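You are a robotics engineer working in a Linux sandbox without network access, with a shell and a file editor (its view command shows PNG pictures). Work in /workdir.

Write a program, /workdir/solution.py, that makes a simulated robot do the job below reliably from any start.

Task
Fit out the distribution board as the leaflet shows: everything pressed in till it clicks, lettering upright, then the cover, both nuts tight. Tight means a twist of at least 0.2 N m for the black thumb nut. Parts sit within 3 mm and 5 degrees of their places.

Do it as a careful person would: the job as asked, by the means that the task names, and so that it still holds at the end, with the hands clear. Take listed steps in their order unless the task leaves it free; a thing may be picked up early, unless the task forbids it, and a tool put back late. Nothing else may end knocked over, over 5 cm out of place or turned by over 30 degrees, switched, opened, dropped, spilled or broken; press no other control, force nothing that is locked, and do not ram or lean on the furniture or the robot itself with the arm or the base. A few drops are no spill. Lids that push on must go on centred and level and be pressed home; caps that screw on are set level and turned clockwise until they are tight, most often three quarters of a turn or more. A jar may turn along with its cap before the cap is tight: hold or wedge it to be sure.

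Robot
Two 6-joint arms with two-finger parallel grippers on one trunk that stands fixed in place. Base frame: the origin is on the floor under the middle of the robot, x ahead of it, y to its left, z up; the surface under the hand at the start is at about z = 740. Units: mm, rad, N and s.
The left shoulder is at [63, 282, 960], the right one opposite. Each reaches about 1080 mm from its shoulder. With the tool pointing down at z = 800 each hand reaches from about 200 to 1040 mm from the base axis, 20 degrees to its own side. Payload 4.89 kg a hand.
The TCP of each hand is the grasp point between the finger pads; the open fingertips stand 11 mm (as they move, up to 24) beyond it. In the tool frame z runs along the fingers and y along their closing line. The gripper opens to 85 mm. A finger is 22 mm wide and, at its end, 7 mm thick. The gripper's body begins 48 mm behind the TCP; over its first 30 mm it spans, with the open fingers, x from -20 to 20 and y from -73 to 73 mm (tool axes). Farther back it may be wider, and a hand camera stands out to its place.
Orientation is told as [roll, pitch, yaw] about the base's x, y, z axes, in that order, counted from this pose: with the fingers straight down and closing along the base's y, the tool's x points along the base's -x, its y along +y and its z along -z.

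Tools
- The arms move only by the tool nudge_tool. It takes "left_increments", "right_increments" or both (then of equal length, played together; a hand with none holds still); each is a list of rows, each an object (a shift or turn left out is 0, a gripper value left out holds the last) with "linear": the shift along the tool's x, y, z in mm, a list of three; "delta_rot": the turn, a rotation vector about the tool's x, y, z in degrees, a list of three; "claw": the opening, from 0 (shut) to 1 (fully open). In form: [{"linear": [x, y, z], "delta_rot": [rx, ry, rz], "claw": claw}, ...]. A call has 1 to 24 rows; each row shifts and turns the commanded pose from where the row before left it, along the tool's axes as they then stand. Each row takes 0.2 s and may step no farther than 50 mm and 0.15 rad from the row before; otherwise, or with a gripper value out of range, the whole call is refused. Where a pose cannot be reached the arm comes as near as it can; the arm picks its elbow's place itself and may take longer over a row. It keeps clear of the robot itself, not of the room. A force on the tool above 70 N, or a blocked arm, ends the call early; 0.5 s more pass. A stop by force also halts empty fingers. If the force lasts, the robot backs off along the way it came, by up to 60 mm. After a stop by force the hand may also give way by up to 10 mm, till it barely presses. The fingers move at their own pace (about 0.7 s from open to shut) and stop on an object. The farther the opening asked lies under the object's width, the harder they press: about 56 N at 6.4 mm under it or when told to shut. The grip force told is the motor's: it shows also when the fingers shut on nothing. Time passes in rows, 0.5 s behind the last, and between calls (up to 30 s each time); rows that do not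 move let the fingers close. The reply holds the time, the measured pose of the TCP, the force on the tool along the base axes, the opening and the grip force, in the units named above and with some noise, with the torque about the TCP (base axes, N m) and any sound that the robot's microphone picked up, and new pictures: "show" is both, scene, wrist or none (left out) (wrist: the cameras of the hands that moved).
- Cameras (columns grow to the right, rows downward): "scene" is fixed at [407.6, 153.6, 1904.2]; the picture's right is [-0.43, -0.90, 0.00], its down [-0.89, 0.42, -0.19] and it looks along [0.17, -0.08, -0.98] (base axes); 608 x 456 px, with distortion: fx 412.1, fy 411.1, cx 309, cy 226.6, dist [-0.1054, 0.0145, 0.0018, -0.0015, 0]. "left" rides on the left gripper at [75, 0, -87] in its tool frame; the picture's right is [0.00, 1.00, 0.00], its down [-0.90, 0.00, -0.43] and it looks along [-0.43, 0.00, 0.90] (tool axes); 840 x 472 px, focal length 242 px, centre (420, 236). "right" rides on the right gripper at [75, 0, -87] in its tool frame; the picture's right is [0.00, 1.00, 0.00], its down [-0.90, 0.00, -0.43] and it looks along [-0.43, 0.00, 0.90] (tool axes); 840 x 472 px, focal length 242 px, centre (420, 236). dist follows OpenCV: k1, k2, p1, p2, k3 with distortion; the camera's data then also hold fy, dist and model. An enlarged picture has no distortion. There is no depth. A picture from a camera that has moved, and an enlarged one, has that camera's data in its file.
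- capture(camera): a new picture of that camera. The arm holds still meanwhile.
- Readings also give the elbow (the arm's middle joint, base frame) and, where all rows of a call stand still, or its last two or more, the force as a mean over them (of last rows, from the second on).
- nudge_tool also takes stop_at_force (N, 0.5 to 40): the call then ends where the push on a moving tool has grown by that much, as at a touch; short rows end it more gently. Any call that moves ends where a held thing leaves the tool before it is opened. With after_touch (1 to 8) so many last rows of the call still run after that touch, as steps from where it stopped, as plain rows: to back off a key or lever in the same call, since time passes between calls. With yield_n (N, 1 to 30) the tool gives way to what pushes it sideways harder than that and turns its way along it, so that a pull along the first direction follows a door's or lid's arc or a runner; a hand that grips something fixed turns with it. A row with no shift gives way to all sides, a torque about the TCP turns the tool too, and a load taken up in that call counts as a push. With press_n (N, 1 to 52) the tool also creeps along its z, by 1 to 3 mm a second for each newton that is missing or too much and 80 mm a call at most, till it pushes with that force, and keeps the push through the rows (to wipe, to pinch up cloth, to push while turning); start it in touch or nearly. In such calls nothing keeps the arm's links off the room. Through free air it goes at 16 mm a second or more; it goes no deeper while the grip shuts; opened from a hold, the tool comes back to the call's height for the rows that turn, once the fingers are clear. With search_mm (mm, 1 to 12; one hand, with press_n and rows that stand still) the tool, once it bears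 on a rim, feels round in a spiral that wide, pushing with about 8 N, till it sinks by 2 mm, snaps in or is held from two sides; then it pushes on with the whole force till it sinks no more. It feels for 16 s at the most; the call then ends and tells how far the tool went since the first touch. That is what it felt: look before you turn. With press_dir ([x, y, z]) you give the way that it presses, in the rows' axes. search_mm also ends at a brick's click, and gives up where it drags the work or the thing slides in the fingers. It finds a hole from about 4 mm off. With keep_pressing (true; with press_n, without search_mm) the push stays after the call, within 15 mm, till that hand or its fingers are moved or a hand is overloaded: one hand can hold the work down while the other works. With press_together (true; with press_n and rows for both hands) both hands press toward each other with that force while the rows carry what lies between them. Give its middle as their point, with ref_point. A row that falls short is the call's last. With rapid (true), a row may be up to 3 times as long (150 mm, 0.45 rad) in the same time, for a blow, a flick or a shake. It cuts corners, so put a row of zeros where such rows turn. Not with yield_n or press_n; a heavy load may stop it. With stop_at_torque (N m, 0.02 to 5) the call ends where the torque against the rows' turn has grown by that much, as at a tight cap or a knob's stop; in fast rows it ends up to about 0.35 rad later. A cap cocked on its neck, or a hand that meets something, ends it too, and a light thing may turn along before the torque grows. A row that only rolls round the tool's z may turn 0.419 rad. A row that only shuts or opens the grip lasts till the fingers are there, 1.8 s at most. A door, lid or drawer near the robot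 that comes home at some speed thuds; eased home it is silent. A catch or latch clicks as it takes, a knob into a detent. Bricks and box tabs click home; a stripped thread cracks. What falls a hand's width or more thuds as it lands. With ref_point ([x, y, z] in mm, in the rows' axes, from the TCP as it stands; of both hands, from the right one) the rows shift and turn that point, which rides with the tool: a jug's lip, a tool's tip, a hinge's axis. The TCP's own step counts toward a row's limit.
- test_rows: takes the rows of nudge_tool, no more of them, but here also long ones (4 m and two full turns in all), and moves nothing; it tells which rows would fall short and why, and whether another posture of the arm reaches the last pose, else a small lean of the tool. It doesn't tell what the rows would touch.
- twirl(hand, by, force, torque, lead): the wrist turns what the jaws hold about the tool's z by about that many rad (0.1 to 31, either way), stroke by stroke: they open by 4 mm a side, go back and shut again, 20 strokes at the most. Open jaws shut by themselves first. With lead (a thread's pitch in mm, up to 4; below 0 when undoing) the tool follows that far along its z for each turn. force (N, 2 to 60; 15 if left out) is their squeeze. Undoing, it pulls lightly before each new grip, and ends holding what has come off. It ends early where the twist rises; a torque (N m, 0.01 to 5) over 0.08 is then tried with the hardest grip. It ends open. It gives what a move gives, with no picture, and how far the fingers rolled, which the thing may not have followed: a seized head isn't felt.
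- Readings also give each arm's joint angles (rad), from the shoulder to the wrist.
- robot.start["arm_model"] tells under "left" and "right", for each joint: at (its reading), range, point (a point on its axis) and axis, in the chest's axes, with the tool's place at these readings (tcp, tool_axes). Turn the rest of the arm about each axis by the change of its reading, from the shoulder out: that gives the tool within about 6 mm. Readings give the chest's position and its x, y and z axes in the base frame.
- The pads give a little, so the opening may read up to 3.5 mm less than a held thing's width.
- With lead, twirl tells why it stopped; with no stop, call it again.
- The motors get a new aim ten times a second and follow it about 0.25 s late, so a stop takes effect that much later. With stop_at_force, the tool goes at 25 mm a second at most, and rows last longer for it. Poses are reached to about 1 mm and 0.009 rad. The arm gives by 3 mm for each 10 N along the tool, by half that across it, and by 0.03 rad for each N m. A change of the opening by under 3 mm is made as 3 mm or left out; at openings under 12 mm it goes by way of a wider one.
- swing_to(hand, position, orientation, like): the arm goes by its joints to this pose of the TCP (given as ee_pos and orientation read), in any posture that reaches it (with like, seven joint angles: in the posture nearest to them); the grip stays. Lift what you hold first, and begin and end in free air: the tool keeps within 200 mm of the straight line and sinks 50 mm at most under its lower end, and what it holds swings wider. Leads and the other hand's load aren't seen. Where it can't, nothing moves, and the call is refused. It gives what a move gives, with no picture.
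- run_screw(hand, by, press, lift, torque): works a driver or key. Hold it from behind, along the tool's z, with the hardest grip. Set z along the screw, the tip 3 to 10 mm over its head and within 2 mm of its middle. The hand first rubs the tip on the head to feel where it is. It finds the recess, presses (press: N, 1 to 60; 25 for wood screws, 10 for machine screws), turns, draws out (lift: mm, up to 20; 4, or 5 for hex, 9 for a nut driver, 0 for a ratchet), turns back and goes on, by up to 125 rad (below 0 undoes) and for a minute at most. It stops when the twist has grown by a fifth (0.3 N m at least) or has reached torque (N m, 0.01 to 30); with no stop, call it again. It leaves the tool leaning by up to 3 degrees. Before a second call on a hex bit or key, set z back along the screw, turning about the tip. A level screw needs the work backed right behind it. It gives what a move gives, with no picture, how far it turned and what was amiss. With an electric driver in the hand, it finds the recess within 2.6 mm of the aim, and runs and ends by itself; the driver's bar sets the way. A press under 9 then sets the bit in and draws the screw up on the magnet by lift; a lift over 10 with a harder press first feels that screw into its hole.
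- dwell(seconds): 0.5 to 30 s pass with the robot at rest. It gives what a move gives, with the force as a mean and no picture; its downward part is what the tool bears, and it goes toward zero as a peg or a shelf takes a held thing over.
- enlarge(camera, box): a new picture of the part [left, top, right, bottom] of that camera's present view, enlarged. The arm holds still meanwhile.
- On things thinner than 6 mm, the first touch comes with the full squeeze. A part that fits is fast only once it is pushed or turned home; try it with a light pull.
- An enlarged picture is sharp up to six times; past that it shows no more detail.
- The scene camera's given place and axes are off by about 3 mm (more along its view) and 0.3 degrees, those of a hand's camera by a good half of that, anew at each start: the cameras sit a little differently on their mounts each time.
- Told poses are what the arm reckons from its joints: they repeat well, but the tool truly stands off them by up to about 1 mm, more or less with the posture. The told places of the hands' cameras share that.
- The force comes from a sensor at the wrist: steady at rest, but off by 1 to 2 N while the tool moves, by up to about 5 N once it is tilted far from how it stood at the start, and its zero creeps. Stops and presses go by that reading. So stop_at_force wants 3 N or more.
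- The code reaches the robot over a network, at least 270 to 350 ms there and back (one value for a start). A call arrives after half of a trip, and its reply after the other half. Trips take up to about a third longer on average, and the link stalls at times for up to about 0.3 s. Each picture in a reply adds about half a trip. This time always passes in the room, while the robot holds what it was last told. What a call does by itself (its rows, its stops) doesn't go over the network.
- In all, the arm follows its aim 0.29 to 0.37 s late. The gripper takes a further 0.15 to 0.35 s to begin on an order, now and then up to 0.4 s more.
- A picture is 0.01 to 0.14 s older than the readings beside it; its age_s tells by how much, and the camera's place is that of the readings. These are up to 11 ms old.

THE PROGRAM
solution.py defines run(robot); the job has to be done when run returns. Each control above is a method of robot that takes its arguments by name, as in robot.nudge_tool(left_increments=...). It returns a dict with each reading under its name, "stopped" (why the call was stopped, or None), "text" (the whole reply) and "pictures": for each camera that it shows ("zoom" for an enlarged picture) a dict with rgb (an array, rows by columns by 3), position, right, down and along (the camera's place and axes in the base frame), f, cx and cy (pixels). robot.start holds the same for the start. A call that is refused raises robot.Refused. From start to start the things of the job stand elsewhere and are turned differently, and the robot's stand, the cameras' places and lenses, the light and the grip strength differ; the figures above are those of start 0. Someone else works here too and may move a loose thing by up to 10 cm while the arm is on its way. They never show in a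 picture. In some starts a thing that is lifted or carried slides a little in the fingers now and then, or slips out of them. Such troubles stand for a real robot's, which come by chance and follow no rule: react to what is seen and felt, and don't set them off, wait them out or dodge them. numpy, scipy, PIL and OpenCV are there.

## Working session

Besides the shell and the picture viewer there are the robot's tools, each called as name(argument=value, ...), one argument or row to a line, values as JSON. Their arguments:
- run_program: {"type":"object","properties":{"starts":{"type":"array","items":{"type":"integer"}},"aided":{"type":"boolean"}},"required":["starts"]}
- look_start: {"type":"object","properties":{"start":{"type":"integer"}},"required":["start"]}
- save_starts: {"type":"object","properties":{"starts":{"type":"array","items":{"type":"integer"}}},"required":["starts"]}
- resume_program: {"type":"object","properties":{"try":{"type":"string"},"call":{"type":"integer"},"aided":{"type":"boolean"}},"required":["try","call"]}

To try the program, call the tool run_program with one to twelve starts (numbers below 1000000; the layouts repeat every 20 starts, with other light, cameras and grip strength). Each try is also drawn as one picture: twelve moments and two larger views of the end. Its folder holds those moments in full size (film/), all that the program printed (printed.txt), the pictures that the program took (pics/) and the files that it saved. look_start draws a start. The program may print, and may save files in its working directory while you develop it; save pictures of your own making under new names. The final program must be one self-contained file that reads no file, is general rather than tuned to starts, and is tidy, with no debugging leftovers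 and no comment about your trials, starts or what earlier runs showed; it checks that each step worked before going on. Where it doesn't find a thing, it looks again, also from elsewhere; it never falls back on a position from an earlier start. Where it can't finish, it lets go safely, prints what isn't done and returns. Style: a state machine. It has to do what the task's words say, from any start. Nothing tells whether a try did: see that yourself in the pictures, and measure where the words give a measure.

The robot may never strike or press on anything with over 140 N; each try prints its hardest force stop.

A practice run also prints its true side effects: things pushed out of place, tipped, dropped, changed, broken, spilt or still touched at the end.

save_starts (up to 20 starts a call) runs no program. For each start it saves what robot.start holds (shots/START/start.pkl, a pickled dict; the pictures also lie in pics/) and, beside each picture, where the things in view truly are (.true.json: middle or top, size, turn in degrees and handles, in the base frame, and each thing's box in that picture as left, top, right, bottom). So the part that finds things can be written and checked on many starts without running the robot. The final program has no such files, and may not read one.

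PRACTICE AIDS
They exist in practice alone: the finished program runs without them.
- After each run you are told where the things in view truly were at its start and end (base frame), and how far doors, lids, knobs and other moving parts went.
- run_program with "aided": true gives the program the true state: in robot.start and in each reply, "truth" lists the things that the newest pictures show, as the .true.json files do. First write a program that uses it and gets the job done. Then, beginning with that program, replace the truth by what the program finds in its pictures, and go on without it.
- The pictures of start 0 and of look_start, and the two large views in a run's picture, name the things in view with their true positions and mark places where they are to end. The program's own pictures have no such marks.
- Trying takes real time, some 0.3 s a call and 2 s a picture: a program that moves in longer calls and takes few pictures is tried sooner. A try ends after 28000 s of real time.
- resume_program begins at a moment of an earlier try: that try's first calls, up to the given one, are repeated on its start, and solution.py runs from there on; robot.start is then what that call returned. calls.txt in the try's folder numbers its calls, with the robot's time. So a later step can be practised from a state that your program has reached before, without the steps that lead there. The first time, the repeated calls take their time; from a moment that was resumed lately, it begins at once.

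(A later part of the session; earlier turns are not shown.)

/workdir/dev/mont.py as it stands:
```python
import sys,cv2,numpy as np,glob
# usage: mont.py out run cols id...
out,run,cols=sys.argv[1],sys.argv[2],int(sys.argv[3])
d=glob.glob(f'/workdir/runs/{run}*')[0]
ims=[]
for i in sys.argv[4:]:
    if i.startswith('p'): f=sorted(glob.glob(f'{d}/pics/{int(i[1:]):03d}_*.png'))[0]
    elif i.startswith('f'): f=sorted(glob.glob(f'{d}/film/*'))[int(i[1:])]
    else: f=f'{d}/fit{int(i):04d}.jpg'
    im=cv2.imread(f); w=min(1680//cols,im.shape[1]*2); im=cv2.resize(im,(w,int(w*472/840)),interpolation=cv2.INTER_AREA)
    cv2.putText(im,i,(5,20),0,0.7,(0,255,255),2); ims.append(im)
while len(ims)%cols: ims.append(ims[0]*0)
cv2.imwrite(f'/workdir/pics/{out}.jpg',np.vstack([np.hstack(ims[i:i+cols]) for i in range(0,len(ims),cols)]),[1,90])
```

run_program(
  starts=[34,44,50,21,22,23,26,27,28,31,32,33],
)

```text
start 34: the program ran to its end; ended at 1427 s after 691 calls; force stops 0; side effects: none; picture: runs/014_start34/film.png
truly, at the start (base frame, mm): board cover middle [580.0, -337.0, 773.0], turned -109.0 degrees; neutral bar middle [786.0, 458.0, 748.0], turned -66.0 degrees; earth bar middle [1025.0, 282.0, 748.0], turned 105.0 degrees; main switch middle [859.0, 217.0, 758.0], turned 68.0 degrees; surge base middle [641.0, 412.0, 749.0], turned -12.0 degrees; surge cartridge middle [887.0, 455.0, 749.0], turned -25.0 degrees; earth leakage trip middle [873.0, 334.0, 758.0], turned -58.0 degrees; green breaker middle [564.0, 309.0, 777.0], turned -56.0 degrees; red breaker middle [644.0, 192.0, 777.0], turned -110.0 degrees; blue breaker middle [753.0, 316.0, 777.0], turned -106.0 degrees; yellow breaker middle [697.0, 249.0, 777.0], turned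 -84.0 degrees; comb busbar middle [918.0, -296.0, 750.0], turned -32.0 degrees; black thumb nut middle [886.0, -76.0, 748.0], turned 168.0 degrees; black thumb nut middle [874.0, -177.0, 748.0], turned -163.0 degrees
truly, at the end (base frame, mm): board cover middle [580.0, -337.0, 773.0], turned -109.0 degrees; neutral bar middle [823.0, 55.0, 766.0], turned -90.0 degrees; earth bar middle [823.0, -35.0, 766.0], turned 90.0 degrees; main switch middle [755.0, 73.0, 791.0], turned -90.0 degrees; surge base middle [755.0, 46.0, 777.0], turned -90.0 degrees; surge cartridge middle [755.0, 46.0, 799.0], turned -90.0 degrees; earth leakage trip middle [755.0, 19.0, 791.0], turned -90.0 degrees; green breaker middle [755.0, -8.0, 791.0], turned -90.0 degrees; red breaker middle [755.0, -26.0, 791.0], turned -90.0 degrees; blue breaker middle [755.0, -44.0, 791.0], turned -90.0 degrees; yellow breaker middle [755.0, -62.0, 791.0], turned -90.0 degrees; comb busbar middle [812.0, -291.0, 757.0], turned 132.0 degrees; black thumb nut middle [886.0, -76.0, 748.0], turned 168.0 degrees; black thumb nut middle [874.0, -177.0, 748.0], turned -163.0 degrees; clear shroud middle [475.0, 780.0, 752.0], turned -90.0 degrees
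Not done, because the comb busbar lies where the fingers cannot take it. Still to fit: comb busbar, cover, thumb nut, thumb nut.

start 44: the program ran to its end; ended at 686 s after 323 calls; force stops 0; side effects: none; picture: runs/014_start44/film.png
truly, at the start (base frame, mm): board cover middle [679.0, -338.0, 773.0], turned -170.0 degrees; neutral bar middle [788.0, 118.0, 748.0], turned -89.0 degrees; earth bar middle [526.0, 107.0, 748.0], turned -67.0 degrees; main switch middle [713.0, 346.0, 758.0], turned -82.0 degrees; surge base middle [860.0, 334.0, 749.0], turned 90.0 degrees; surge cartridge middle [889.0, 226.0, 749.0], turned -164.0 degrees; earth leakage trip middle [716.0, 155.0, 758.0], turned 108.0 degrees; green breaker middle [693.0, 216.0, 777.0], turned -87.0 degrees; red breaker middle [616.0, 111.0, 777.0], turned -82.0 degrees; blue breaker middle [597.0, 295.0, 777.0], turned -92.0 degrees; yellow breaker middle [635.0, 155.0, 777.0], turned -90.0 degrees; comb busbar middle [841.0, -511.0, 750.0], turned 150.0 degrees; black thumb nut middle [907.0, -402.0, 748.0], turned -89.0 degrees; black thumb nut middle [833.0, -123.0, 748.0], turned -3.0 degrees
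truly, at the end (base frame, mm): board cover middle [679.0, -338.0, 773.0], turned -170.0 degrees; neutral bar middle [773.0, -45.0, 766.0], turned -90.0 degrees; earth bar middle [773.0, -135.0, 766.0], turned -90.0 degrees; main switch middle [713.0, 346.0, 758.0], turned -82.0 degrees; surge base middle [705.0, -54.0, 778.0], turned -90.0 degrees; surge cartridge middle [889.0, 226.0, 749.0], turned -164.0 degrees; earth leakage trip middle [716.0, 155.0, 758.0], turned 108.0 degrees; green breaker middle [693.0, 216.0, 777.0], turned -87.0 degrees; red breaker middle [616.0, 111.0, 777.0], turned -82.0 degrees; blue breaker middle [597.0, 295.0, 777.0], turned -92.0 degrees; yellow breaker middle [635.0, 155.0, 777.0], turned -90.0 degrees; comb busbar middle [841.0, -511.0, 750.0], turned 150.0 degrees; black thumb nut middle [907.0, -402.0, 748.0], turned -89.0 degrees; black thumb nut middle [833.0, -123.0, 748.0], turned -3.0 degrees; clear shroud middle [425.0, 680.0, 752.0], turned -90.0 degrees; grey clamp middle [565.0, 680.0, 750.0], turned 0.0 degrees
Not done, because the surge base lies where the fingers cannot take it. Still to fit: surge base, main switch, surge cartridge, earth leakage trip, green breaker, red breaker, blue breaker, yellow breaker, comb busbar, cover, thumb nut, thumb nut.

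start 50: the program ran to its end; ended at 1257 s after 630 calls; force stops 0; side effects: none; picture: runs/014_start50/film.png
truly, at the start (base frame, mm): board cover middle [621.0, -375.0, 773.0], turned 32.0 degrees; neutral bar middle [730.0, 316.0, 748.0], turned -113.0 degrees; earth bar middle [621.0, 302.0, 748.0], turned -64.0 degrees; main switch middle [846.0, 69.0, 777.0], turned -177.0 degrees; surge base middle [493.0, 385.0, 749.0], turned -1.0 degrees; surge cartridge middle [827.0, 310.0, 749.0], turned -107.0 degrees; earth leakage trip middle [729.0, 465.0, 758.0], turned -67.0 degrees; green breaker middle [518.0, 151.0, 777.0], turned -91.0 degrees; red breaker middle [517.0, 65.0, 777.0], turned -64.0 degrees; blue breaker middle [761.0, 223.0, 777.0], turned -68.0 degrees; yellow breaker middle [651.0, 139.0, 777.0], turned -79.0 degrees; comb busbar middle [813.0, -430.0, 750.0], turned 80.0 degrees; black thumb nut middle [829.0, -279.0, 748.0], turned -87.0 degrees; black thumb nut middle [894.0, -372.0, 748.0], turned -155.0 degrees
truly, at the end (base frame, mm): board cover middle [621.0, -375.0, 773.0], turned 32.0 degrees; neutral bar middle [773.0, 5.0, 766.0], turned 90.0 degrees; earth bar middle [773.0, -85.0, 766.0], turned -90.0 degrees; main switch middle [705.0, 23.0, 791.0], turned -90.0 degrees; surge base middle [705.0, -4.0, 777.0], turned -90.0 degrees; surge cartridge middle [705.0, -4.0, 799.0], turned -90.0 degrees; earth leakage trip middle [705.0, -31.0, 791.0], turned -90.0 degrees; green breaker middle [705.0, -58.0, 791.0], turned -90.0 degrees; red breaker middle [705.0, -76.0, 791.0], turned -90.0 degrees; blue breaker middle [705.0, -94.0, 791.0], turned -90.0 degrees; yellow breaker middle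 [705.0, -112.0, 791.0], turned -90.0 degrees; comb busbar middle [813.0, -430.0, 750.0], turned 80.0 degrees; black thumb nut middle [829.0, -279.0, 748.0], turned -87.0 degrees; black thumb nut middle [894.0, -372.0, 748.0], turned -155.0 degrees; clear shroud middle [425.0, 730.0, 752.0], turned -90.0 degrees; grey clamp middle [565.0, 730.0, 750.0], turned 0.0 degrees
Not done, because the comb busbar was not found. Still to fit: comb busbar, cover, thumb nut, thumb nut.

start 21: the program ran to its end; ended at 1879 s after 802 calls; force stops 0; side effects: none; picture: runs/014_start21/film.png
truly, at the start (base frame, mm): board cover middle [473.0, -330.0, 773.0], turned -95.0 degrees; neutral bar middle [669.0, 227.0, 748.0], turned 109.0 degrees; earth bar middle [577.0, 151.0, 748.0], turned -174.0 degrees; main switch middle [847.0, 216.0, 758.0], turned -130.0 degrees; surge base middle [737.0, 244.0, 749.0], turned 168.0 degrees; surge cartridge middle [470.0, 293.0, 749.0], turned -142.0 degrees; earth leakage trip middle [660.0, 354.0, 758.0], turned -53.0 degrees; green breaker middle [429.0, 151.0, 777.0], turned -91.0 degrees; red breaker middle [421.0, 51.0, 777.0], turned -105.0 degrees; blue breaker middle [576.0, 280.0, 777.0], turned -89.0 degrees; yellow breaker middle [496.0, 201.0, 777.0], turned -98.0 degrees; comb busbar middle [806.0, -412.0, 750.0], turned -6.0 degrees; black thumb nut middle [654.0, -220.0, 748.0], turned 49.0 degrees; black thumb nut middle [682.0, -375.0, 748.0], turned -134.0 degrees; board leaflet middle [853.0, -74.0, 873.0], turned -88.0 degrees
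truly, at the end (base frame, mm): board cover middle [605.0, -40.0, 801.0], turned -90.0 degrees; neutral bar middle [673.0, 5.0, 766.0], turned -90.0 degrees; earth bar middle [673.0, -85.0, 766.0], turned -90.0 degrees; main switch middle [605.0, 23.0, 791.0], turned -90.0 degrees; surge base middle [605.0, -4.0, 777.0], turned -90.0 degrees; surge cartridge middle [605.0, -4.0, 799.0], turned -90.0 degrees; earth leakage trip middle [605.0, -31.0, 791.0], turned -90.0 degrees; green breaker middle [605.0, -58.0, 791.0], turned -90.0 degrees; red breaker middle [605.0, -76.0, 791.0], turned -90.0 degrees; blue breaker middle [605.0, -94.0, 791.0], turned -90.0 degrees; yellow breaker middle [605.0, -112.0, 791.0], turned -90.0 degrees; comb busbar middle [562.0, -76.0, 800.0], turned -90.0 degrees; black thumb nut middle [539.0, 57.0, 823.0], turned -29.0 degrees; black thumb nut middle [539.0, -137.0, 823.0], turned -43.0 degrees; grey clamp middle [465.0, 730.0, 750.0], turned 0.0 degrees; grey clamp middle [527.0, 730.0, 750.0], turned 0.0 degrees
The board is fitted out.

start 22: the program ran to its end; ended at 356 s after 166 calls; force stops 0; side effects: none; picture: runs/014_start22/film.png
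truly, at the start (base frame, mm): board cover middle [580.0, -331.0, 773.0], turned -61.0 degrees; neutral bar middle [725.0, 194.0, 748.0], turned -66.0 degrees; earth bar middle [711.0, 490.0, 748.0], turned 110.0 degrees; main switch middle [870.0, 399.0, 758.0], turned 4.0 degrees; surge base middle [685.0, 405.0, 749.0], turned -95.0 degrees; surge cartridge middle [476.0, 470.0, 749.0], turned -128.0 degrees; earth leakage trip middle [721.0, 314.0, 758.0], turned 73.0 degrees; green breaker middle [568.0, 295.0, 777.0], turned -100.0 degrees; red breaker middle [635.0, 201.0, 777.0], turned -80.0 degrees; blue breaker middle [568.0, 380.0, 777.0], turned -115.0 degrees; yellow breaker middle [510.0, 210.0, 777.0], turned -65.0 degrees; comb busbar middle [765.0, -462.0, 750.0], turned 69.0 degrees; black thumb nut middle [823.0, -161.0, 748.0], turned -10.0 degrees; black thumb nut middle [785.0, 31.0, 748.0], turned 117.0 degrees; board leaflet middle [924.0, 92.0, 873.0], turned -90.0 degrees; parts box middle [970.0, 490.0, 765.0], turned -86.0 degrees
truly, at the end (base frame, mm): board cover middle [580.0, -331.0, 773.0], turned -61.0 degrees; neutral bar middle [723.0, 55.0, 766.0], turned 90.0 degrees; earth bar middle [723.0, -18.0, 769.0], turned 90.0 degrees; main switch middle [870.0, 399.0, 758.0], turned 4.0 degrees; surge base middle [685.0, 405.0, 749.0], turned -95.0 degrees; surge cartridge middle [476.0, 470.0, 749.0], turned -128.0 degrees; earth leakage trip middle [721.0, 314.0, 758.0], turned 73.0 degrees; green breaker middle [568.0, 295.0, 777.0], turned -100.0 degrees; red breaker middle [635.0, 201.0, 777.0], turned -80.0 degrees; blue breaker middle [568.0, 380.0, 777.0], turned -115.0 degrees; yellow breaker middle [510.0, 210.0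, 777.0], turned -65.0 degrees; comb busbar middle [765.0, -462.0, 750.0], turned 69.0 degrees; black thumb nut middle [823.0, -161.0, 748.0], turned -10.0 degrees; black thumb nut middle [785.0, 31.0, 748.0], turned 117.0 degrees; grey clamp middle [515.0, 780.0, 750.0], turned 0.0 degrees; clear shroud middle [375.0, 780.0, 752.0], turned -90.0 degrees
Not done, because the earth bar lies where the fingers cannot take it. Still to fit: earth bar, surge base, main switch, surge cartridge, earth leakage trip, green breaker, red breaker, blue breaker, yellow breaker, comb busbar, cover, thumb nut, thumb nut.

start 23: the program ran to its end; ended at 1944 s after 787 calls; force stops 0; side effects: none; picture: runs/014_start23/film.png
truly, at the start (base frame, mm): board cover middle [521.0, -333.0, 773.0], turned 155.0 degrees; neutral bar middle [648.0, 438.0, 748.0], turned 137.0 degrees; earth bar middle [714.0, 324.0, 748.0], turned -67.0 degrees; main switch middle [806.0, 253.0, 758.0], turned 166.0 degrees; surge base middle [526.0, 427.0, 749.0], turned 48.0 degrees; surge cartridge middle [349.0, 106.0, 749.0], turned 2.0 degrees; earth leakage trip middle [802.0, 373.0, 758.0], turned -54.0 degrees; green breaker middle [495.0, 276.0, 777.0], turned -98.0 degrees; red breaker middle [636.0, 207.0, 777.0], turned -56.0 degrees; blue breaker middle [511.0, 328.0, 777.0], turned -83.0 degrees; yellow breaker middle [451.0, 130.0, 777.0], turned -91.0 degrees; comb busbar middle [727.0, -363.0, 750.0], turned 73.0 degrees; black thumb nut middle [698.0, -223.0, 748.0], turned -165.0 degrees; black thumb nut middle [859.0, -376.0, 748.0], turned -175.0 degrees; board leaflet middle [854.0, -33.0, 873.0], turned -87.0 degrees
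truly, at the end (base frame, mm): board cover middle [605.0, -40.0, 801.0], turned -90.0 degrees; neutral bar middle [673.0, 5.0, 766.0], turned 90.0 degrees; earth bar middle [673.0, -85.0, 766.0], turned 90.0 degrees; main switch middle [605.0, 23.0, 791.0], turned -90.0 degrees; surge base middle [605.0, -4.0, 777.0], turned -90.0 degrees; surge cartridge middle [605.0, -4.0, 799.0], turned -90.0 degrees; earth leakage trip middle [605.0, -31.0, 791.0], turned -90.0 degrees; green breaker middle [605.0, -58.0, 791.0], turned -90.0 degrees; red breaker middle [605.0, -76.0, 791.0], turned -90.0 degrees; blue breaker middle [605.0, -94.0, 791.0], turned -90.0 degrees; yellow breaker middle [605.0, -112.0, 791.0], turned -90.0 degrees; comb busbar middle [562.0, -76.0, 800.0], turned -90.0 degrees; black thumb nut middle [539.0, 57.0, 823.0], turned 33.0 degrees; black thumb nut middle [539.0, -137.0, 823.0], turned -132.0 degrees; grey clamp middle [465.0, 730.0, 750.0], turned 0.0 degrees; grey clamp middle [527.0, 730.0, 750.0], turned 0.0 degrees
The board is fitted out.

start 26: the program ran to its end; ended at 657 s after 318 calls; force stops 0; side effects: none; picture: runs/014_start26/film.png
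truly, at the start (base frame, mm): board cover middle [416.0, -359.0, 773.0], turned 170.0 degrees; neutral bar middle [873.0, 235.0, 748.0], turned 41.0 degrees; earth bar middle [685.0, 175.0, 748.0], turned 116.0 degrees; main switch middle [814.0, 333.0, 758.0], turned -170.0 degrees; surge base middle [375.0, 356.0, 749.0], turned -54.0 degrees; surge cartridge middle [718.0, 352.0, 749.0], turned -83.0 degrees; earth leakage trip middle [743.0, -42.0, 777.0], turned -6.0 degrees; green breaker middle [500.0, 253.0, 777.0], turned -67.0 degrees; red breaker middle [546.0, 154.0, 777.0], turned -78.0 degrees; blue breaker middle [630.0, 353.0, 777.0], turned -110.0 degrees; yellow breaker middle [535.0, 205.0, 777.0], turned -90.0 degrees; comb busbar middle [755.0, -506.0, 750.0], turned 75.0 degrees; black thumb nut middle [436.0, -122.0, 748.0], turned 68.0 degrees; black thumb nut middle [725.0, -265.0, 748.0], turned -87.0 degrees; board leaflet middle [879.0, -40.0, 873.0], turned -90.0 degrees
truly, at the end (base frame, mm): board cover middle [416.0, -359.0, 773.0], turned 170.0 degrees; neutral bar middle [673.0, 5.0, 765.0], turned 90.0 degrees; earth bar middle [673.0, -85.0, 766.0], turned -90.0 degrees; main switch middle [814.0, 333.0, 758.0], turned -170.0 degrees; surge base middle [589.0, 26.0, 779.0], turned -91.0 degrees; surge cartridge middle [718.0, 352.0, 749.0], turned -83.0 degrees; earth leakage trip middle [743.0, -42.0, 777.0], turned -6.0 degrees; green breaker middle [500.0, 253.0, 777.0], turned -67.0 degrees; red breaker middle [546.0, 154.0, 777.0], turned -78.0 degrees; blue breaker middle [630.0, 353.0, 777.0], turned -110.0 degrees; yellow breaker middle [535.0, 205.0, 777.0], turned -90.0 degrees; comb busbar middle [755.0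, -506.0, 750.0], turned 75.0 degrees; black thumb nut middle [436.0, -122.0, 748.0], turned 68.0 degrees; black thumb nut middle [725.0, -265.0, 748.0], turned -87.0 degrees; grey clamp middle [465.0, 730.0, 750.0], turned 0.0 degrees; grey clamp middle [527.0, 730.0, 750.0], turned 0.0 degrees
Not done, because the surge base lies where the fingers cannot take it. Still to fit: surge base, main switch, surge cartridge, earth leakage trip, green breaker, red breaker, blue breaker, yellow breaker, comb busbar, cover, thumb nut, thumb nut.

start 27: the program ran to its end; ended at 1507 s after 771 calls; force stops 0; side effects: none; picture: runs/014_start27/film.png
truly, at the start (base frame, mm): board cover middle [554.0, -461.0, 773.0], turned -21.0 degrees; neutral bar middle [738.0, 169.0, 748.0], turned -50.0 degrees; earth bar middle [697.0, 323.0, 748.0], turned -127.0 degrees; main switch middle [877.0, 215.0, 758.0], turned 135.0 degrees; surge base middle [435.0, 392.0, 749.0], turned 131.0 degrees; surge cartridge middle [520.0, 300.0, 749.0], turned 110.0 degrees; earth leakage trip middle [739.0, -93.0, 777.0], turned -175.0 degrees; green breaker middle [436.0, 85.0, 777.0], turned -81.0 degrees; red breaker middle [625.0, 103.0, 777.0], turned -83.0 degrees; blue breaker middle [405.0, 235.0, 777.0], turned -74.0 degrees; yellow breaker middle [458.0, 171.0, 777.0], turned -101.0 degrees; comb busbar middle [844.0, -457.0, 750.0], turned -137.0 degrees; black thumb nut middle [423.0, -54.0, 748.0], turned 147.0 degrees; black thumb nut middle [753.0, -434.0, 748.0], turned -121.0 degrees; board leaflet middle [876.0, -92.0, 873.0], turned -90.0 degrees
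truly, at the end (base frame, mm): board cover middle [586.0, -191.0, 814.0], turned -93.0 degrees; neutral bar middle [673.0, -45.0, 766.0], turned -90.0 degrees; earth bar middle [673.0, -135.0, 766.0], turned -90.0 degrees; main switch middle [605.0, -27.0, 791.0], turned -90.0 degrees; surge base middle [605.0, -54.0, 777.0], turned -90.0 degrees; surge cartridge middle [605.0, -54.0, 799.0], turned -90.0 degrees; earth leakage trip middle [605.0, -81.0, 791.0], turned -90.0 degrees; green breaker middle [605.0, -108.0, 791.0], turned -90.0 degrees; red breaker middle [605.0, -126.0, 791.0], turned -90.0 degrees; blue breaker middle [605.0, -144.0, 791.0], turned -90.0 degrees; yellow breaker middle [605.0, -162.0, 791.0], turned -90.0 degrees; comb busbar middle [562.0, -126.0, 800.0], turned -90.0 degrees; black thumb nut middle [423.0, -54.0, 748.0], turned 147.0 degrees; black thumb nut middle [753.0, -434.0, 748.0], turned -121.0 degrees; grey clamp middle [465.0, 680.0, 750.0], turned 0.0 degrees; grey clamp middle [527.0, 680.0, 750.0], turned 0.0 degrees
Not done, because the cover was not found. Still to fit: cover, thumb nut, thumb nut.

start 28: the program ran to its end; ended at 1602 s after 733 calls; force stops 0; side effects: none; picture: runs/014_start28/film.png
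truly, at the start (base frame, mm): board cover middle [591.0, -299.0, 773.0], turned 33.0 degrees; neutral bar middle [806.0, 363.0, 748.0], turned -31.0 degrees; earth bar middle [712.0, 380.0, 748.0], turned 176.0 degrees; main switch middle [702.0, 247.0, 758.0], turned 54.0 degrees; surge base middle [429.0, 48.0, 749.0], turned 161.0 degrees; surge cartridge middle [602.0, 301.0, 749.0], turned 19.0 degrees; earth leakage trip middle [648.0, 486.0, 758.0], turned -137.0 degrees; green breaker middle [514.0, 303.0, 777.0], turned -92.0 degrees; red breaker middle [531.0, 200.0, 777.0], turned -86.0 degrees; blue breaker middle [474.0, 357.0, 777.0], turned -108.0 degrees; yellow breaker middle [499.0, 254.0, 777.0], turned -107.0 degrees; comb busbar middle [835.0, -348.0, 750.0], turned 68.0 degrees; black thumb nut middle [751.0, -44.0, 748.0], turned 64.0 degrees; black thumb nut middle [779.0, -233.0, 748.0], turned 87.0 degrees; board leaflet middle [879.0, 10.0, 873.0], turned -90.0 degrees
truly, at the end (base frame, mm): board cover middle [601.0, 8.0, 811.0], turned -94.0 degrees; neutral bar middle [673.0, 55.0, 766.0], turned -90.0 degrees; earth bar middle [673.0, -35.0, 766.0], turned -90.0 degrees; main switch middle [605.0, 73.0, 791.0], turned -90.0 degrees; surge base middle [605.0, 46.0, 777.0], turned -90.0 degrees; surge cartridge middle [605.0, 46.0, 799.0], turned -90.0 degrees; earth leakage trip middle [605.0, 19.0, 791.0], turned -90.0 degrees; green breaker middle [605.0, -8.0, 791.0], turned -90.0 degrees; red breaker middle [605.0, -26.0, 791.0], turned -90.0 degrees; blue breaker middle [605.0, -44.0, 791.0], turned -90.0 degrees; yellow breaker middle [605.0, -62.0, 791.0], turned -90.0 degrees; comb busbar middle [562.0, -26.0, 800.0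], turned -90.0 degrees; black thumb nut middle [751.0, -44.0, 748.0], turned 64.0 degrees; black thumb nut middle [779.0, -233.0, 748.0], turned 87.0 degrees; grey clamp middle [465.0, 780.0, 750.0], turned 0.0 degrees; grey clamp middle [527.0, 780.0, 750.0], turned 0.0 degrees
Not done, because the cover was not found. Still to fit: cover, thumb nut, thumb nut.

start 31: the program ran to its end; ended at 1646 s after 802 calls; force stops 0; side effects: none; picture: runs/014_start31/film.png
truly, at the start (base frame, mm): board cover middle [569.0, -395.0, 773.0], turned -161.0 degrees; neutral bar middle [977.0, 329.0, 748.0], turned 162.0 degrees; earth bar middle [755.0, 270.0, 748.0], turned 111.0 degrees; main switch middle [747.0, 170.0, 777.0], turned -113.0 degrees; surge base middle [481.0, 254.0, 749.0], turned -142.0 degrees; surge cartridge middle [838.0, 280.0, 749.0], turned -67.0 degrees; earth leakage trip middle [701.0, 408.0, 758.0], turned 149.0 degrees; green breaker middle [602.0, 262.0, 777.0], turned -78.0 degrees; red breaker middle [593.0, 147.0, 777.0], turned -110.0 degrees; blue breaker middle [669.0, 309.0, 777.0], turned -91.0 degrees; yellow breaker middle [602.0, 201.0, 777.0], turned -92.0 degrees; comb busbar middle [774.0, -408.0, 750.0], turned 151.0 degrees; black thumb nut middle [822.0, -270.0, 748.0], turned 46.0 degrees; black thumb nut middle [529.0, -202.0, 748.0], turned 116.0 degrees
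truly, at the end (base frame, mm): board cover middle [684.0, -137.0, 814.0], turned -89.0 degrees; neutral bar middle [773.0, 5.0, 766.0], turned -90.0 degrees; earth bar middle [773.0, -85.0, 766.0], turned -90.0 degrees; main switch middle [705.0, 23.0, 791.0], turned -90.0 degrees; surge base middle [705.0, -4.0, 777.0], turned -90.0 degrees; surge cartridge middle [705.0, -4.0, 799.0], turned -90.0 degrees; earth leakage trip middle [705.0, -31.0, 791.0], turned -90.0 degrees; green breaker middle [705.0, -58.0, 791.0], turned -90.0 degrees; red breaker middle [705.0, -76.0, 791.0], turned -90.0 degrees; blue breaker middle [705.0, -94.0, 791.0], turned -90.0 degrees; yellow breaker middle [705.0, -112.0, 791.0], turned -90.0 degrees; comb busbar middle [662.0, -76.0, 800.0], turned -90.0 degrees; black thumb nut middle [822.0, -270.0, 748.0], turned 46.0 degrees; black thumb nut middle [529.0, -202.0, 748.0], turned 116.0 degrees; clear shroud middle [425.0, 730.0, 752.0], turned -90.0 degrees; grey clamp middle [565.0, 730.0, 750.0], turned 0.0 degrees
Not done, because the cover was not found. Still to fit: cover, thumb nut, thumb nut.

start 32: the program ran to its end; ended at 382 s after 173 calls; force stops 0; side effects: none; picture: runs/014_start32/film.png
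truly, at the start (base frame, mm): board cover middle [467.0, -355.0, 773.0], turned 139.0 degrees; neutral bar middle [395.0, 240.0, 748.0], turned 98.0 degrees; earth bar middle [806.0, 292.0, 748.0], turned 137.0 degrees; main switch middle [669.0, 226.0, 758.0], turned 38.0 degrees; surge base middle [718.0, 448.0, 749.0], turned -68.0 degrees; surge cartridge middle [687.0, 364.0, 749.0], turned 29.0 degrees; earth leakage trip middle [927.0, 360.0, 758.0], turned -4.0 degrees; green breaker middle [476.0, 182.0, 777.0], turned -91.0 degrees; red breaker middle [575.0, 185.0, 777.0], turned -80.0 degrees; blue breaker middle [589.0, 356.0, 777.0], turned -61.0 degrees; yellow breaker middle [492.0, 240.0, 777.0], turned -99.0 degrees; comb busbar middle [731.0, -234.0, 750.0], turned -84.0 degrees; black thumb nut middle [433.0, -86.0, 748.0], turned -18.0 degrees; black thumb nut middle [907.0, -288.0, 748.0], turned 61.0 degrees; board leaflet middle [911.0, 14.0, 873.0], turned -88.0 degrees
truly, at the end (base frame, mm): board cover middle [467.0, -355.0, 773.0], turned 139.0 degrees; neutral bar middle [499.0, 503.0, 748.0], turned 121.0 degrees; earth bar middle [806.0, 292.0, 748.0], turned 137.0 degrees; main switch middle [669.0, 226.0, 758.0], turned 38.0 degrees; surge base middle [718.0, 448.0, 749.0], turned -68.0 degrees; surge cartridge middle [687.0, 364.0, 749.0], turned 29.0 degrees; earth leakage trip middle [927.0, 360.0, 758.0], turned -4.0 degrees; green breaker middle [476.0, 182.0, 777.0], turned -91.0 degrees; red breaker middle [575.0, 185.0, 777.0], turned -80.0 degrees; blue breaker middle [589.0, 356.0, 777.0], turned -61.0 degrees; yellow breaker middle [492.0, 240.0, 777.0], turned -99.0 degrees; comb busbar middle [731.0, -234.0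, 750.0], turned -84.0 degrees; black thumb nut middle [433.0, -86.0, 748.0], turned -18.0 degrees; black thumb nut middle [907.0, -288.0, 748.0], turned 61.0 degrees; grey clamp middle [515.0, 780.0, 750.0], turned 0.0 degrees; clear shroud middle [375.0, 780.0, 752.0], turned -90.0 degrees
Not done, because the neutral bar could not be fitted. Still to fit: neutral bar, earth bar, surge base, main switch, surge cartridge, earth leakage trip, green breaker, red breaker, blue breaker, yellow breaker, comb busbar, cover, thumb nut, thumb nut.

start 33: the program ran to its end; ended at 425 s after 201 calls; force stops 0; side effects: none; picture: runs/014_start33/film.png
truly, at the start (base frame, mm): board cover middle [469.0, -358.0, 773.0], turned -148.0 degrees; neutral bar middle [902.0, 238.0, 748.0], turned 87.0 degrees; earth bar middle [750.0, 80.0, 748.0], turned 75.0 degrees; main switch middle [708.0, 440.0, 758.0], turned -18.0 degrees; surge base middle [515.0, 430.0, 749.0], turned 168.0 degrees; surge cartridge middle [681.0, 142.0, 749.0], turned -124.0 degrees; earth leakage trip middle [697.0, 254.0, 758.0], turned -31.0 degrees; green breaker middle [451.0, 268.0, 777.0], turned -70.0 degrees; red breaker middle [440.0, 136.0, 777.0], turned -109.0 degrees; blue breaker middle [485.0, 330.0, 777.0], turned -89.0 degrees; yellow breaker middle [564.0, 199.0, 777.0], turned -69.0 degrees; comb busbar middle [670.0, -391.0, 750.0], turned 110.0 degrees; black thumb nut middle [850.0, -464.0, 748.0], turned 105.0 degrees; black thumb nut middle [695.0, -259.0, 748.0], turned -146.0 degrees; board leaflet middle [879.0, -40.0, 873.0], turned -90.0 degrees
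truly, at the end (base frame, mm): board cover middle [469.0, -358.0, 773.0], turned -148.0 degrees; neutral bar middle [673.0, 5.0, 766.0], turned -90.0 degrees; earth bar middle [384.0, 22.0, 748.0], turned 45.0 degrees; main switch middle [708.0, 440.0, 758.0], turned -18.0 degrees; surge base middle [515.0, 430.0, 749.0], turned 168.0 degrees; surge cartridge middle [681.0, 142.0, 749.0], turned -124.0 degrees; earth leakage trip middle [697.0, 254.0, 758.0], turned -31.0 degrees; green breaker middle [451.0, 268.0, 777.0], turned -70.0 degrees; red breaker middle [440.0, 136.0, 777.0], turned -109.0 degrees; blue breaker middle [485.0, 330.0, 777.0], turned -89.0 degrees; yellow breaker middle [564.0, 199.0, 777.0], turned -69.0 degrees; comb busbar middle [670.0, -391.0, 750.0], turned 110.0 degrees; black thumb nut middle [850.0, -464.0, 748.0], turned 105.0 degrees; black thumb nut middle [695.0, -259.0, 748.0], turned -146.0 degrees; grey clamp middle [465.0, 730.0, 750.0], turned 0.0 degrees; grey clamp middle [527.0, 730.0, 750.0], turned 0.0 degrees
Not done, because the earth bar could not be fitted. Still to fit: earth bar, surge base, main switch, surge cartridge, earth leakage trip, green breaker, red breaker, blue breaker, yellow breaker, comb busbar, cover, thumb nut, thumb nut.
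```

```bash
cd /workdir; python3 dev/sum.py 014; grep -h "peak MB" runs/014*/log.txt | tr '\n' ' '
```

```text
014_start21 t=1874 real=1762 The board is fitted out. 
      blue breaker: ag TESTDROP@490  DROP@492  SEEK@494 agdagbnp*v 
      thumb nut: ag TESTDROP@666  DROP@668  SEEK@670 agbntsvag TESTDROP@721 (thud) DROP@723  SEEK@725 aagdagdagbntsvF
014_start22 t=334 real=414 Not done, because the earth bar lies where the fingers cannot take it. Still to fit: earth bar, surge base, ma 
      earth bar: agdagdag TESTDROP@153  DROP@155  SEEK@157 F
014_start23 t=1938 real=1863 The board is fitted out. 
      surge cartridge: iagdiagdiagbnp*v 
      red breaker: ag TESTDROP@440  DROP@442  SEEK@444 agdagbnp*v 
      thumb nut: ag TESTDROP@652  DROP@654  SEEK@656 aaagdagdagbntsvag TESTDROP@752  DROP@754  SEEK@756 agbntsvF
014_start26 t=649 real=647 Not done, because the surge base lies where the fingers cannot take it. Still to fit: surge base, main switch, 
      neutral bar: agdagdagbnp*(pop)*v 
      earth bar: agdag <Dropped:grasp/go> DROP@127  SEEK@129 agbnp*v 
      surge base: iagdagdag <Dropped:grasp/go> DROP@227  SEEK@229 iag TESTDROP@251  DROP@253  SEEK@255 SvSvi SEEK@306 iF
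014_start27 t=1493 real=1406 Not done, because the cover was not found. Still to fit: cover, thumb nut, thumb nut. 
      neutral bar: ag <Dropped:grasp/go> DROP@38  SEEK@40 ag <Blocked:grasp> BACK@54  SEEK@55 agdagdagbnp*v 
      earth bar: agdag TESTDROP@166  DROP@168  SEEK@170 agdaagbnpvP*v 
      main switch: agdagb(thud) <Dropped:bring/travel> DROP@335  SEEK@337 agbnp*v 
      surge cartridge: iaagdagbnp*v 
      comb busbar: ag TESTDROP@595  DROP@597  SEEK@599 agbnp*v 
      cover: ag TESTDROP@652  DROP@654  SEEK@656 SvSvSvSvSvF
014_start28 t=1571 real=1516 Not done, because the cover was not found. Still to fit: cover, thumb nut, thumb nut. 
      surge cartridge: i SEEK@233 iagdagdagbnp*v 
      yellow breaker: ag TESTDROP@479  DROP@481  SEEK@483 agdagdagbnp*v 
      cover: ag TESTDROP@614  DROP@616  SEEK@618 SvSvSvSvSvF
014_start31 t=1634 real=1545 Not done, because the cover was not found. Still to fit: cover, thumb nut, thumb nut. 
      neutral bar: aagdagdagbnp*v 
      surge base: iagdagb(thud) <Dropped:bring/travel> DROP@182  SEEK@184 iagdagbnp*v 
      main switch: ag TESTDROP@254 (thud) DROP@256  SEEK@258 agdagbnp*v 
      earth leakage trip: ag <Dropped:grasp/go> DROP@390  SEEK@392 agdagbnp*v 
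      red breaker: ag TESTDROP@492  DROP@494  SEEK@496 agbnp*v 
      blue breaker: ag TESTDROP@553  DROP@555  SEEK@557 agbnp*v 
      comb busbar: ag TESTDROP@637  DROP@639  SEEK@641 agbnp*v 
      cover: ag TESTDROP@688  DROP@690  SEEK@692 SvSvSvSvSvF
014_start32 t=373 real=463 Not done, because the neutral bar could not be fitted. Still to fit: neutral bar, earth bar, surge base, main  
      : SvSv 
      neutral bar: aagda SEEK@76 agda SEEK@103 a SEEK@115 agda SEEK@144 ag <Blocked:grasp> BACK@164  SEEK@166 F
014_start33 t=421 real=460 Not done, because the earth bar could not be fitted. Still to fit: earth bar, surge base, main switch, surge c 
      neutral bar: agd <Dropped:set_down/travel> DROP@37  SEEK@39 aagdag <Blocked:grasp> BACK@78  SEEK@80 a SEEK@92 agdagbnp*v 
      earth bar: agda SEEK@164 a SEEK@170 a SEEK@176 a SEEK@182 a SEEK@188 a SEEK@194 aF
014_start34 t=1419 real=1322 Not done, because the comb busbar lies where the fingers cannot take it. Still to fit: comb busbar, cover, thu 
      main switch: agd <Dropped:set_down/travel> DROP@236  SEEK@238 agbnp*v 
      green breaker: ag TESTDROP@429  DROP@431  SEEK@433 agdagbnp*v 
      comb busbar: ag TESTDROP@598 (thud) DROP@600  SEEK@602 a SHOVE@614  SEEK@622 a SHOVE@634  SEEK@644 a SHOVE@654  SEEK@664 a SHOVE@674  SEEK@680 F
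014_start44 t=678 real=689 Not done, because the surge base lies where the fingers cannot take it. Still to fit: surge base, main switch, 
      neutral bar: agdagdag TESTDROP@82  DROP@84  SEEK@86 agdagdagbnp*v 
      surge base: iagd <Dropped:set_down/travel> DROP@231  SEEK@233 iagb <Dropped:bring/travel> DROP@255  SEEK@257 SvSvia SEEK@313 iF
014_start50 t=1242 real=1240 Not done, because the comb busbar was not found. Still to fit: comb busbar, cover, thumb nut, thumb nut. 
      : SvSv 
      blue breaker: ag TESTDROP@433 (thud) DROP@435  SEEK@437 agdagbnp*v 
      yellow breaker: ag TESTDROP@507  DROP@509  SEEK@511 agbnp*v 
      comb busbar: SvSvSvSvF
   peak MB 302    peak MB 272    peak MB 335    peak MB 336    peak MB 303    peak MB 302    peak MB 298    peak MB 278    peak MB 336    peak MB 330    peak MB 296    peak MB 295 
```

```bash
cd /workdir; grep -v "^== choose\|^== plan" runs/014_start32/log.txt | cut -c1-200 | sed -n 5,75p
```

```text
   fit calibrate pic14 r54 q 0.43 n 215 moved [-0.26  0.41 -0.36] rot [-0.03 -0.   -0.  ]
   fit calibrate pic18 r54 q 0.90 n 215 moved [-1.09  0.86  0.79] rot [-0.05  0.01 -0.01]
    [('leaflet', [909, 15, 872], 1.0), ('cover', [467, -355, 773], 1.0), ('carton', None, ''), ('neutral bar', [400, 243, 748], 0.0), ('earth bar', [811, 296, 748], -0.0), ('main switch', [673, 230, 7
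== survey [] t=42 call=27 real=160
   fit review pic47 r15 q 0.43 n 265 moved [ 1.5  -1.38 -0.38] rot [ 0.26 -0.01 -0.28]
   fit review pic47 r47 q 0.38 n 212 moved [ 1.25 -1.8   0.78] rot [0.31 0.11 0.09]
    [('leaflet', [909, 15, 872], 1.0), ('cover', [467, -355, 773], 1.0), ('carton', [968, 493, 764], 1.0), ('neutral bar', [400, 243, 748], 0.0), ('earth bar', [811, 296, 748], -0.0), ('main switch', 
== read_leaflet [] t=105 call=47 real=213
   fit read_leaflet pic48 r263 q 0.84 n 290 moved [0.11 0.28 1.96] rot [ 1.06 -0.55 -0.63]
    ['green breaker', 'red breaker', 'blue breaker', 'yellow breaker']
   move neutral bar at [400. 243. 748.] left w70/84 tilt 0>0 twist 0 cost 14.9 tip [-0.   5.   9.5] to [513. 473.]
== approach [neutral bar] t=105 call=49 real=226
   fit refind pic53 r38 q 0.92 n 206 moved [ 0.07  2.02 -0.72] rot [ 0.29 -0.15  0.08]
   move neutral bar at [399. 243. 746.] left w70/84 tilt 0>0 twist 0 cost 15.3 tip [-0.   3.5  9.5] to [513. 473.]
== approach [neutral bar] t=130 call=53 real=237
   fit refind pic55 r38 q 0.85 n 205 moved [-0.03  1.73 -0.36] rot [ 0.12 -0.09  0.03]
== grasp [neutral bar] t=134 call=55 real=240
   gripped 70.1 52.7 [ 0.7 -0.6  0.3]
== set_down [neutral bar] t=152 call=64 real=250
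   fit see_load pic67 r38 q 0.75 n 145 moved [-0.13  1.18  0.69] rot [-0.06  0.    0.  ]
   fit see_load pic67 r38 q 0.90 n 88 moved [-0.1  -5.7  -0.87] rot [-21.22  -0.03   0.03]
   > 70 left [519.3 476.1 762.2] F [ 0.3 -0.2 -0.1] M [0.08 0.05 0.05] w 70.1 ['stopped in row 5 (left hand): touch']
   move neutral bar at [525. 480. 748.] left w70/84 tilt 50>40 twist 0 cost 8.9 tip [ 0.  -3.7  9.3] to [525. 480.]
== approach [neutral bar] t=167 call=73 real=265
   fit refind pic76 r38 q 0.47 n 263 moved [-2.7   0.45 -1.42] rot [ 0.01 -0.2  -0.04]
== seek [neutral bar] t=173 call=76 real=269
   fit review pic82 r33 q 0.42 n 213 moved [-1.83 -0.75  2.59] rot [ 0.22 -0.91 -0.16]
    [('neutral bar', [525, 483, 748], -0.2)] LOST ['surge base']
   move neutral bar at [525. 483. 748.] left w70/84 tilt 9>0 twist 0 cost 13.6 tip [ 0.  -3.5  9.5] to [513. 473.]
== approach [neutral bar] t=187 call=82 real=288
   fit refind pic84 r38 q 0.67 n 196 moved [-0.41 -1.32 -0.46] rot [-0.04  0.87 -0.07]
== grasp [neutral bar] t=196 call=84 real=294
   gripped 70.4 52.2 [ 0.5 -0.9  1.3]
== set_down [neutral bar] t=214 call=93 real=305
   fit see_load pic95 r38 q 0.53 n 148 moved [ 0.16 -0.83 -0.63] rot [ 0.02 -0.09  0.05]
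   fit see_load pic95 r38 q 0.96 n 124 moved [0.29 1.48 6.47] rot [21.72 -0.13  0.03]
   > 97 left [512.9 472.5 766.2] F [ 0.8 -0.1  0. ] M [0.06 0.13 0.06] w 70.4 ['stopped in row 9 (left hand): touch']
   move neutral bar at [526. 480. 753.] left w70/84 tilt 50>40 twist 0 cost 7.5 tip [ 0.  -2.9 10.7] to [525. 480.]
== approach [neutral bar] t=226 call=100 real=317
   fit refind pic103 r38 q 0.48 n 264 moved [ 0.81  0.07 -1.39] rot [-0.01 -0.98 -0.01]
== seek [neutral bar] t=231 call=103 real=320
   fit review pic112 r33 q 0.32 n 213 moved [-3.52 -0.96  1.36] rot [-1.06 -1.42 -0.54]
    [('neutral bar', [519, 480, 748], -0.0)] LOST ['surge base']
   move neutral bar at [519. 480. 748.] left w70/84 tilt 50>40 twist 0 cost 8.9 tip [-0.   3.7  9.3] to [525. 480.]
== approach [neutral bar] t=248 call=112 real=340
   fit refind pic115 r38 q 0.52 n 264 moved [-0.16 -0.73 -1.51] rot [ 0.  -0.3  0. ]
== seek [neutral bar] t=258 call=115 real=347
    [('neutral bar', [522, 480, 744], 0.0)] LOST ['surge base']
   move neutral bar at [522. 480. 744.] left w70/84 tilt 3>0 twist 0 cost 14.8 tip [-0.   0.2  9.5] to [513. 473.]
== approach [neutral bar] t=267 call=121 real=358
   fit refind pic124 r38 q 0.92 n 201 moved [-0.12 -0.73 -0.17] rot [-0.24 -0.54 -0.  ]
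== grasp [neutral bar] t=277 call=124 real=364
   gripped 70.1 52.5 [0.6 0.1 2.7]
== set_down [neutral bar] t=294 call=133 real=375
   fit see_load pic135 r38 q 0.66 n 149 moved [-0.25  0.28 -0.21] rot [ 0.   -0.29 -0.2 ]
   fit see_load pic135 r38 q 1.00 n 40 moved [ 0.17 -5.24  5.55] rot [-0.15 -0.8  -0.52]
   > 138 left [516.9 475.  761.8] F [ 0.7 -0.9  0.9] M [0.15 0.07 0.03] w 70.1 ['stopped in row 6 (left hand): touch']
   move neutral bar at [525. 480. 748.] left w70/84 tilt 50>40 twist 0 cost 8.9 tip [ 0.  -3.7  9.3] to [525. 480.]
== approach [neutral bar] t=307 call=141 real=388
   fit refind pic144 r38 q 0.41 n 263 moved [-0.16 -0.04 -0.48] rot [-0.    0.85  0.04]
== seek [neutral bar] t=312 call=144 real=391
   fit review pic153 r33 q 0.42 n 213 moved [-1.5  -0.87  2.96] rot [ 0.2  -0.88 -0.09]
    [('neutral bar', [518, 479, 748], 0.0)] LOST ['surge base']
   move neutral bar at [518. 479. 748.] left w70/84 tilt 10>0 twist 0 cost 15.8 tip [-0.   1.4 12.5] to [513. 473.]
== approach [neutral bar] t=329 call=153 real=422
   fit refind pic156 r38 q 0.70 n 198 moved [-0.42 -0.03 -0.14] rot [0.38 1.44 0.06]
== grasp [neutral bar] t=340 call=156 real=431
   > 163 left [519.3 475.1 778.4] F [-0.2 -3.3 16.1] M [ 0.    0.24 -0.02] w 6.5 ['stopped in row 1 (left hand): the held thing left the tool; the commanded pose is now the measured one']
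   gripped 6.5 6.7 [-0.2 -3.3 16.1]
!! EXC Blocked  ['grasp:1936']
== back_off [neutral bar] t=357 call=164 real=442
```

```bash
cd /workdir; grep -v "^== choose\|^== plan" runs/014_start33/log.txt | cut -c1-200 | awk '/earth bar at/{n++} n>=1' | head -30;  grep -v "^== choose\|^== plan" runs/014_start33/log.txt | cut -c1-200 | sed -n 12,48p
```

```text
   move earth bar at [754.  83. 748.] left w70/84 tilt 0>0 twist 0 cost 19.5 tip [-0.   5.   9.5] to [375.  30.]
== approach [earth bar] t=301 call=139 real=348
   fit refind pic142 r38 q 0.88 n 201 moved [1.38 1.91 0.06] rot [0.01 0.08 0.02]
== grasp [earth bar] t=313 call=142 real=355
   gripped 69.9 48.4 [0.3 0.5 0.3]
== set_down [earth bar] t=331 call=151 real=367
   fit see_load pic155 r38 q 0.80 n 143 moved [-0.03  1.12  0.8 ] rot [-0.01 -0.07 -0.06]
   fit see_load pic155 r38 q 0.95 n 108 moved [ 0.11 -5.66 -0.48] rot [-22.07  -0.14  -0.15]
   > 158 left [379.9  25.7 760.9] F [-0.5  0.8  0.2] M [-0.06 -0.06 -0.01] w 69.9 ['stopped in row 5 (left hand): touch']
   move earth bar at [385.  20. 748.] left w70/84 tilt 50>40 twist 0 cost 11.4 tip [ 0.  -3.7  9.3] to [385.  20.]
== approach [earth bar] t=349 call=161 real=388
   fit refind pic164 r38 q 0.46 n 264 moved [-2.42  0.61 -1.58] rot [-0.04 -0.33 -0.09]
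   fit review pic164 r55 q 0.37 n 271 moved [ 1.68  2.28 -1.71] rot [-0.52 -0.01  1.37]
== seek [earth bar] t=355 call=164 real=393
    [('earth bar', [388, 22, 748], 0.0)] LOST []
   move earth bar at [388.  22. 748.] left w70/84 tilt 50>40 twist 0 cost 11.4 tip [-0.   3.7  9.3] to [385.  20.]
== approach [earth bar] t=361 call=168 real=400
   fit refind pic170 r38 q 0.45 n 265 moved [-0.8  -0.55 -1.81] rot [ 0.05  0.01 -0.04]
== seek [earth bar] t=366 call=170 real=405
   fit review pic174 r55 q 0.45 n 241 moved [ 0.96 -0.16 -2.23] rot [ 0.26  0.7  -0.54]
    [('earth bar', [388, 22, 748], -0.0)] LOST []
   move earth bar at [388.  22. 748.] left w70/84 tilt 50>40 twist 0 cost 11.4 tip [ 0.  -3.7  9.3] to [385.  20.]
== approach [earth bar] t=372 call=174 real=413
   fit refind pic176 r38 q 0.44 n 265 moved [ 0.89  0.58 -1.84] rot [-0.05 -0.08 -0.06]
   fit review pic176 r55 q 0.35 n 286 moved [ 2.74  2.91 -1.78] rot [ 0.2  -0.51  1.18]
== seek [earth bar] t=377 call=176 real=417
    [('earth bar', [388, 22, 748], 0.0)] LOST []
   move earth bar at [388.  22. 748.] left w70/84 tilt 50>40 twist 0 cost 11.4 tip [-0.   3.7  9.3] to [385.  20.]
== approach [earth bar] t=383 call=180 real=424
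   fit refind pic182 r38 q 0.43 n 264 moved [-0.68 -0.83 -1.47] rot [-0.03 -2.8  -0.  ]
== approach [neutral bar] t=34 call=27 real=160
   fit refind pic30 r38 q 0.85 n 234 moved [ 5.12  0.88 -1.16] rot [-0.12 -0.07  0.44]
== grasp [neutral bar] t=69 call=30 real=166
   gripped 25.8 48.7 [-0.2  0.7  0.9]
== set_down [neutral bar] t=84 call=36 real=175
   > 37 left [792.1 293.1 821.8] F [-0.3  0.3 -0.4] M [ 0.02 -0.01 -0.01] w 0.0 ['stopped in row 4 (left hand): the held thing left the tool; the commanded pose is now the measured one']
!! EXC Dropped  ['set_down:1966', 'travel:1724', 'go:1171', 'follow:1164', 'send:1157', '_note2:2230', 'note:1153']
== after_drop [neutral bar] t=86 call=37 real=176
   gripped 0.0 35.5 [ 0.1  0.  -0.3]
== seek [neutral bar] t=88 call=39 real=178
   fit review pic44 r55 q 0.42 n 196 moved [ 1.4  -0.41  0.37] rot [-0.59  1.15  1.29]
    [('neutral bar', [868, 259, 748], 0.0)] LOST []
   move neutral bar at [868. 259. 748.] left w70/84 tilt 0>0 twist 0 cost 20.6 tip [-0.   5.   9.5] to [375.  30.]
== approach [neutral bar] t=99 call=44 real=191
   fit refind pic46 r38 q 0.87 n 203 moved [0.48 2.31 1.88] rot [0.3  0.29 0.03]
   move neutral bar at [870. 258. 746.] left w70/84 tilt 0>0 twist 0 cost 21.5 tip [-0.   3.5  9.5] to [375.  30.]
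== approach [neutral bar] t=107 call=46 real=200
   fit refind pic48 r38 q 0.93 n 205 moved [-0.16  2.02  0.42] rot [ 0.11 -0.05  0.02]
== grasp [neutral bar] t=111 call=48 real=203
   gripped 69.9 48.2 [-0.6  0.2 -0.1]
== set_down [neutral bar] t=126 call=55 real=213
   fit see_load pic59 r38 q 0.79 n 145 moved [-0.09  1.35  0.44] rot [-0.02 -0.03 -0.02]
   fit see_load pic59 r38 q 0.95 n 124 moved [ 0.13 -5.92 -1.27] rot [-22.05  -0.05  -0.01]
   > 62 left [380.5  25.3 761.8] F [-0.5  0.9  0.3] M [-0.05 -0.15  0.  ] w 69.9 ['stopped in row 5 (left hand): touch']
   move neutral bar at [385.  21. 748.] right w70/84 tilt 40>50 twist 0 cost 11.1 tip [ 0.  -1.7 10.9] to [385. -60.]
== approach [neutral bar] t=146 call=65 real=230
   fit refind pic70 r38 q 0.94 n 255 moved [-0.28 -1.55 -1.11] rot [-0.55 -0.47  0.01]
== grasp [neutral bar] t=160 call=70 real=239
   gripped 0.0 39.4 [ 2.8 -3.7  7.9]
!! EXC Blocked  ['grasp:1936']
== back_off [neutral bar] t=176 call=78 real=249
== seek [neutral bar] t=180 call=80 real=251
    [('neutral bar', [352, -58, 748], 0.0)] LOST []
   move neutral bar at [352. -58. 748.] right w70/84 tilt 40>50 twist 0 cost 10.3 tip [-0.   1.7 10.9] to [385. -60.]
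== approach [neutral bar] t=197 call=89 real=265
   fit refind pic92 r38 q 0.50 n 254 moved [-2.8  -0.69 -0.04] rot [ 0.04  0.17 -0.  ]
== seek [neutral bar] t=209 call=92 real=272
```

```bash
cd /workdir; python3 dev/mont.py m 014_start33 2 142 155 164 170 59 70
```

```text
(no output)
```

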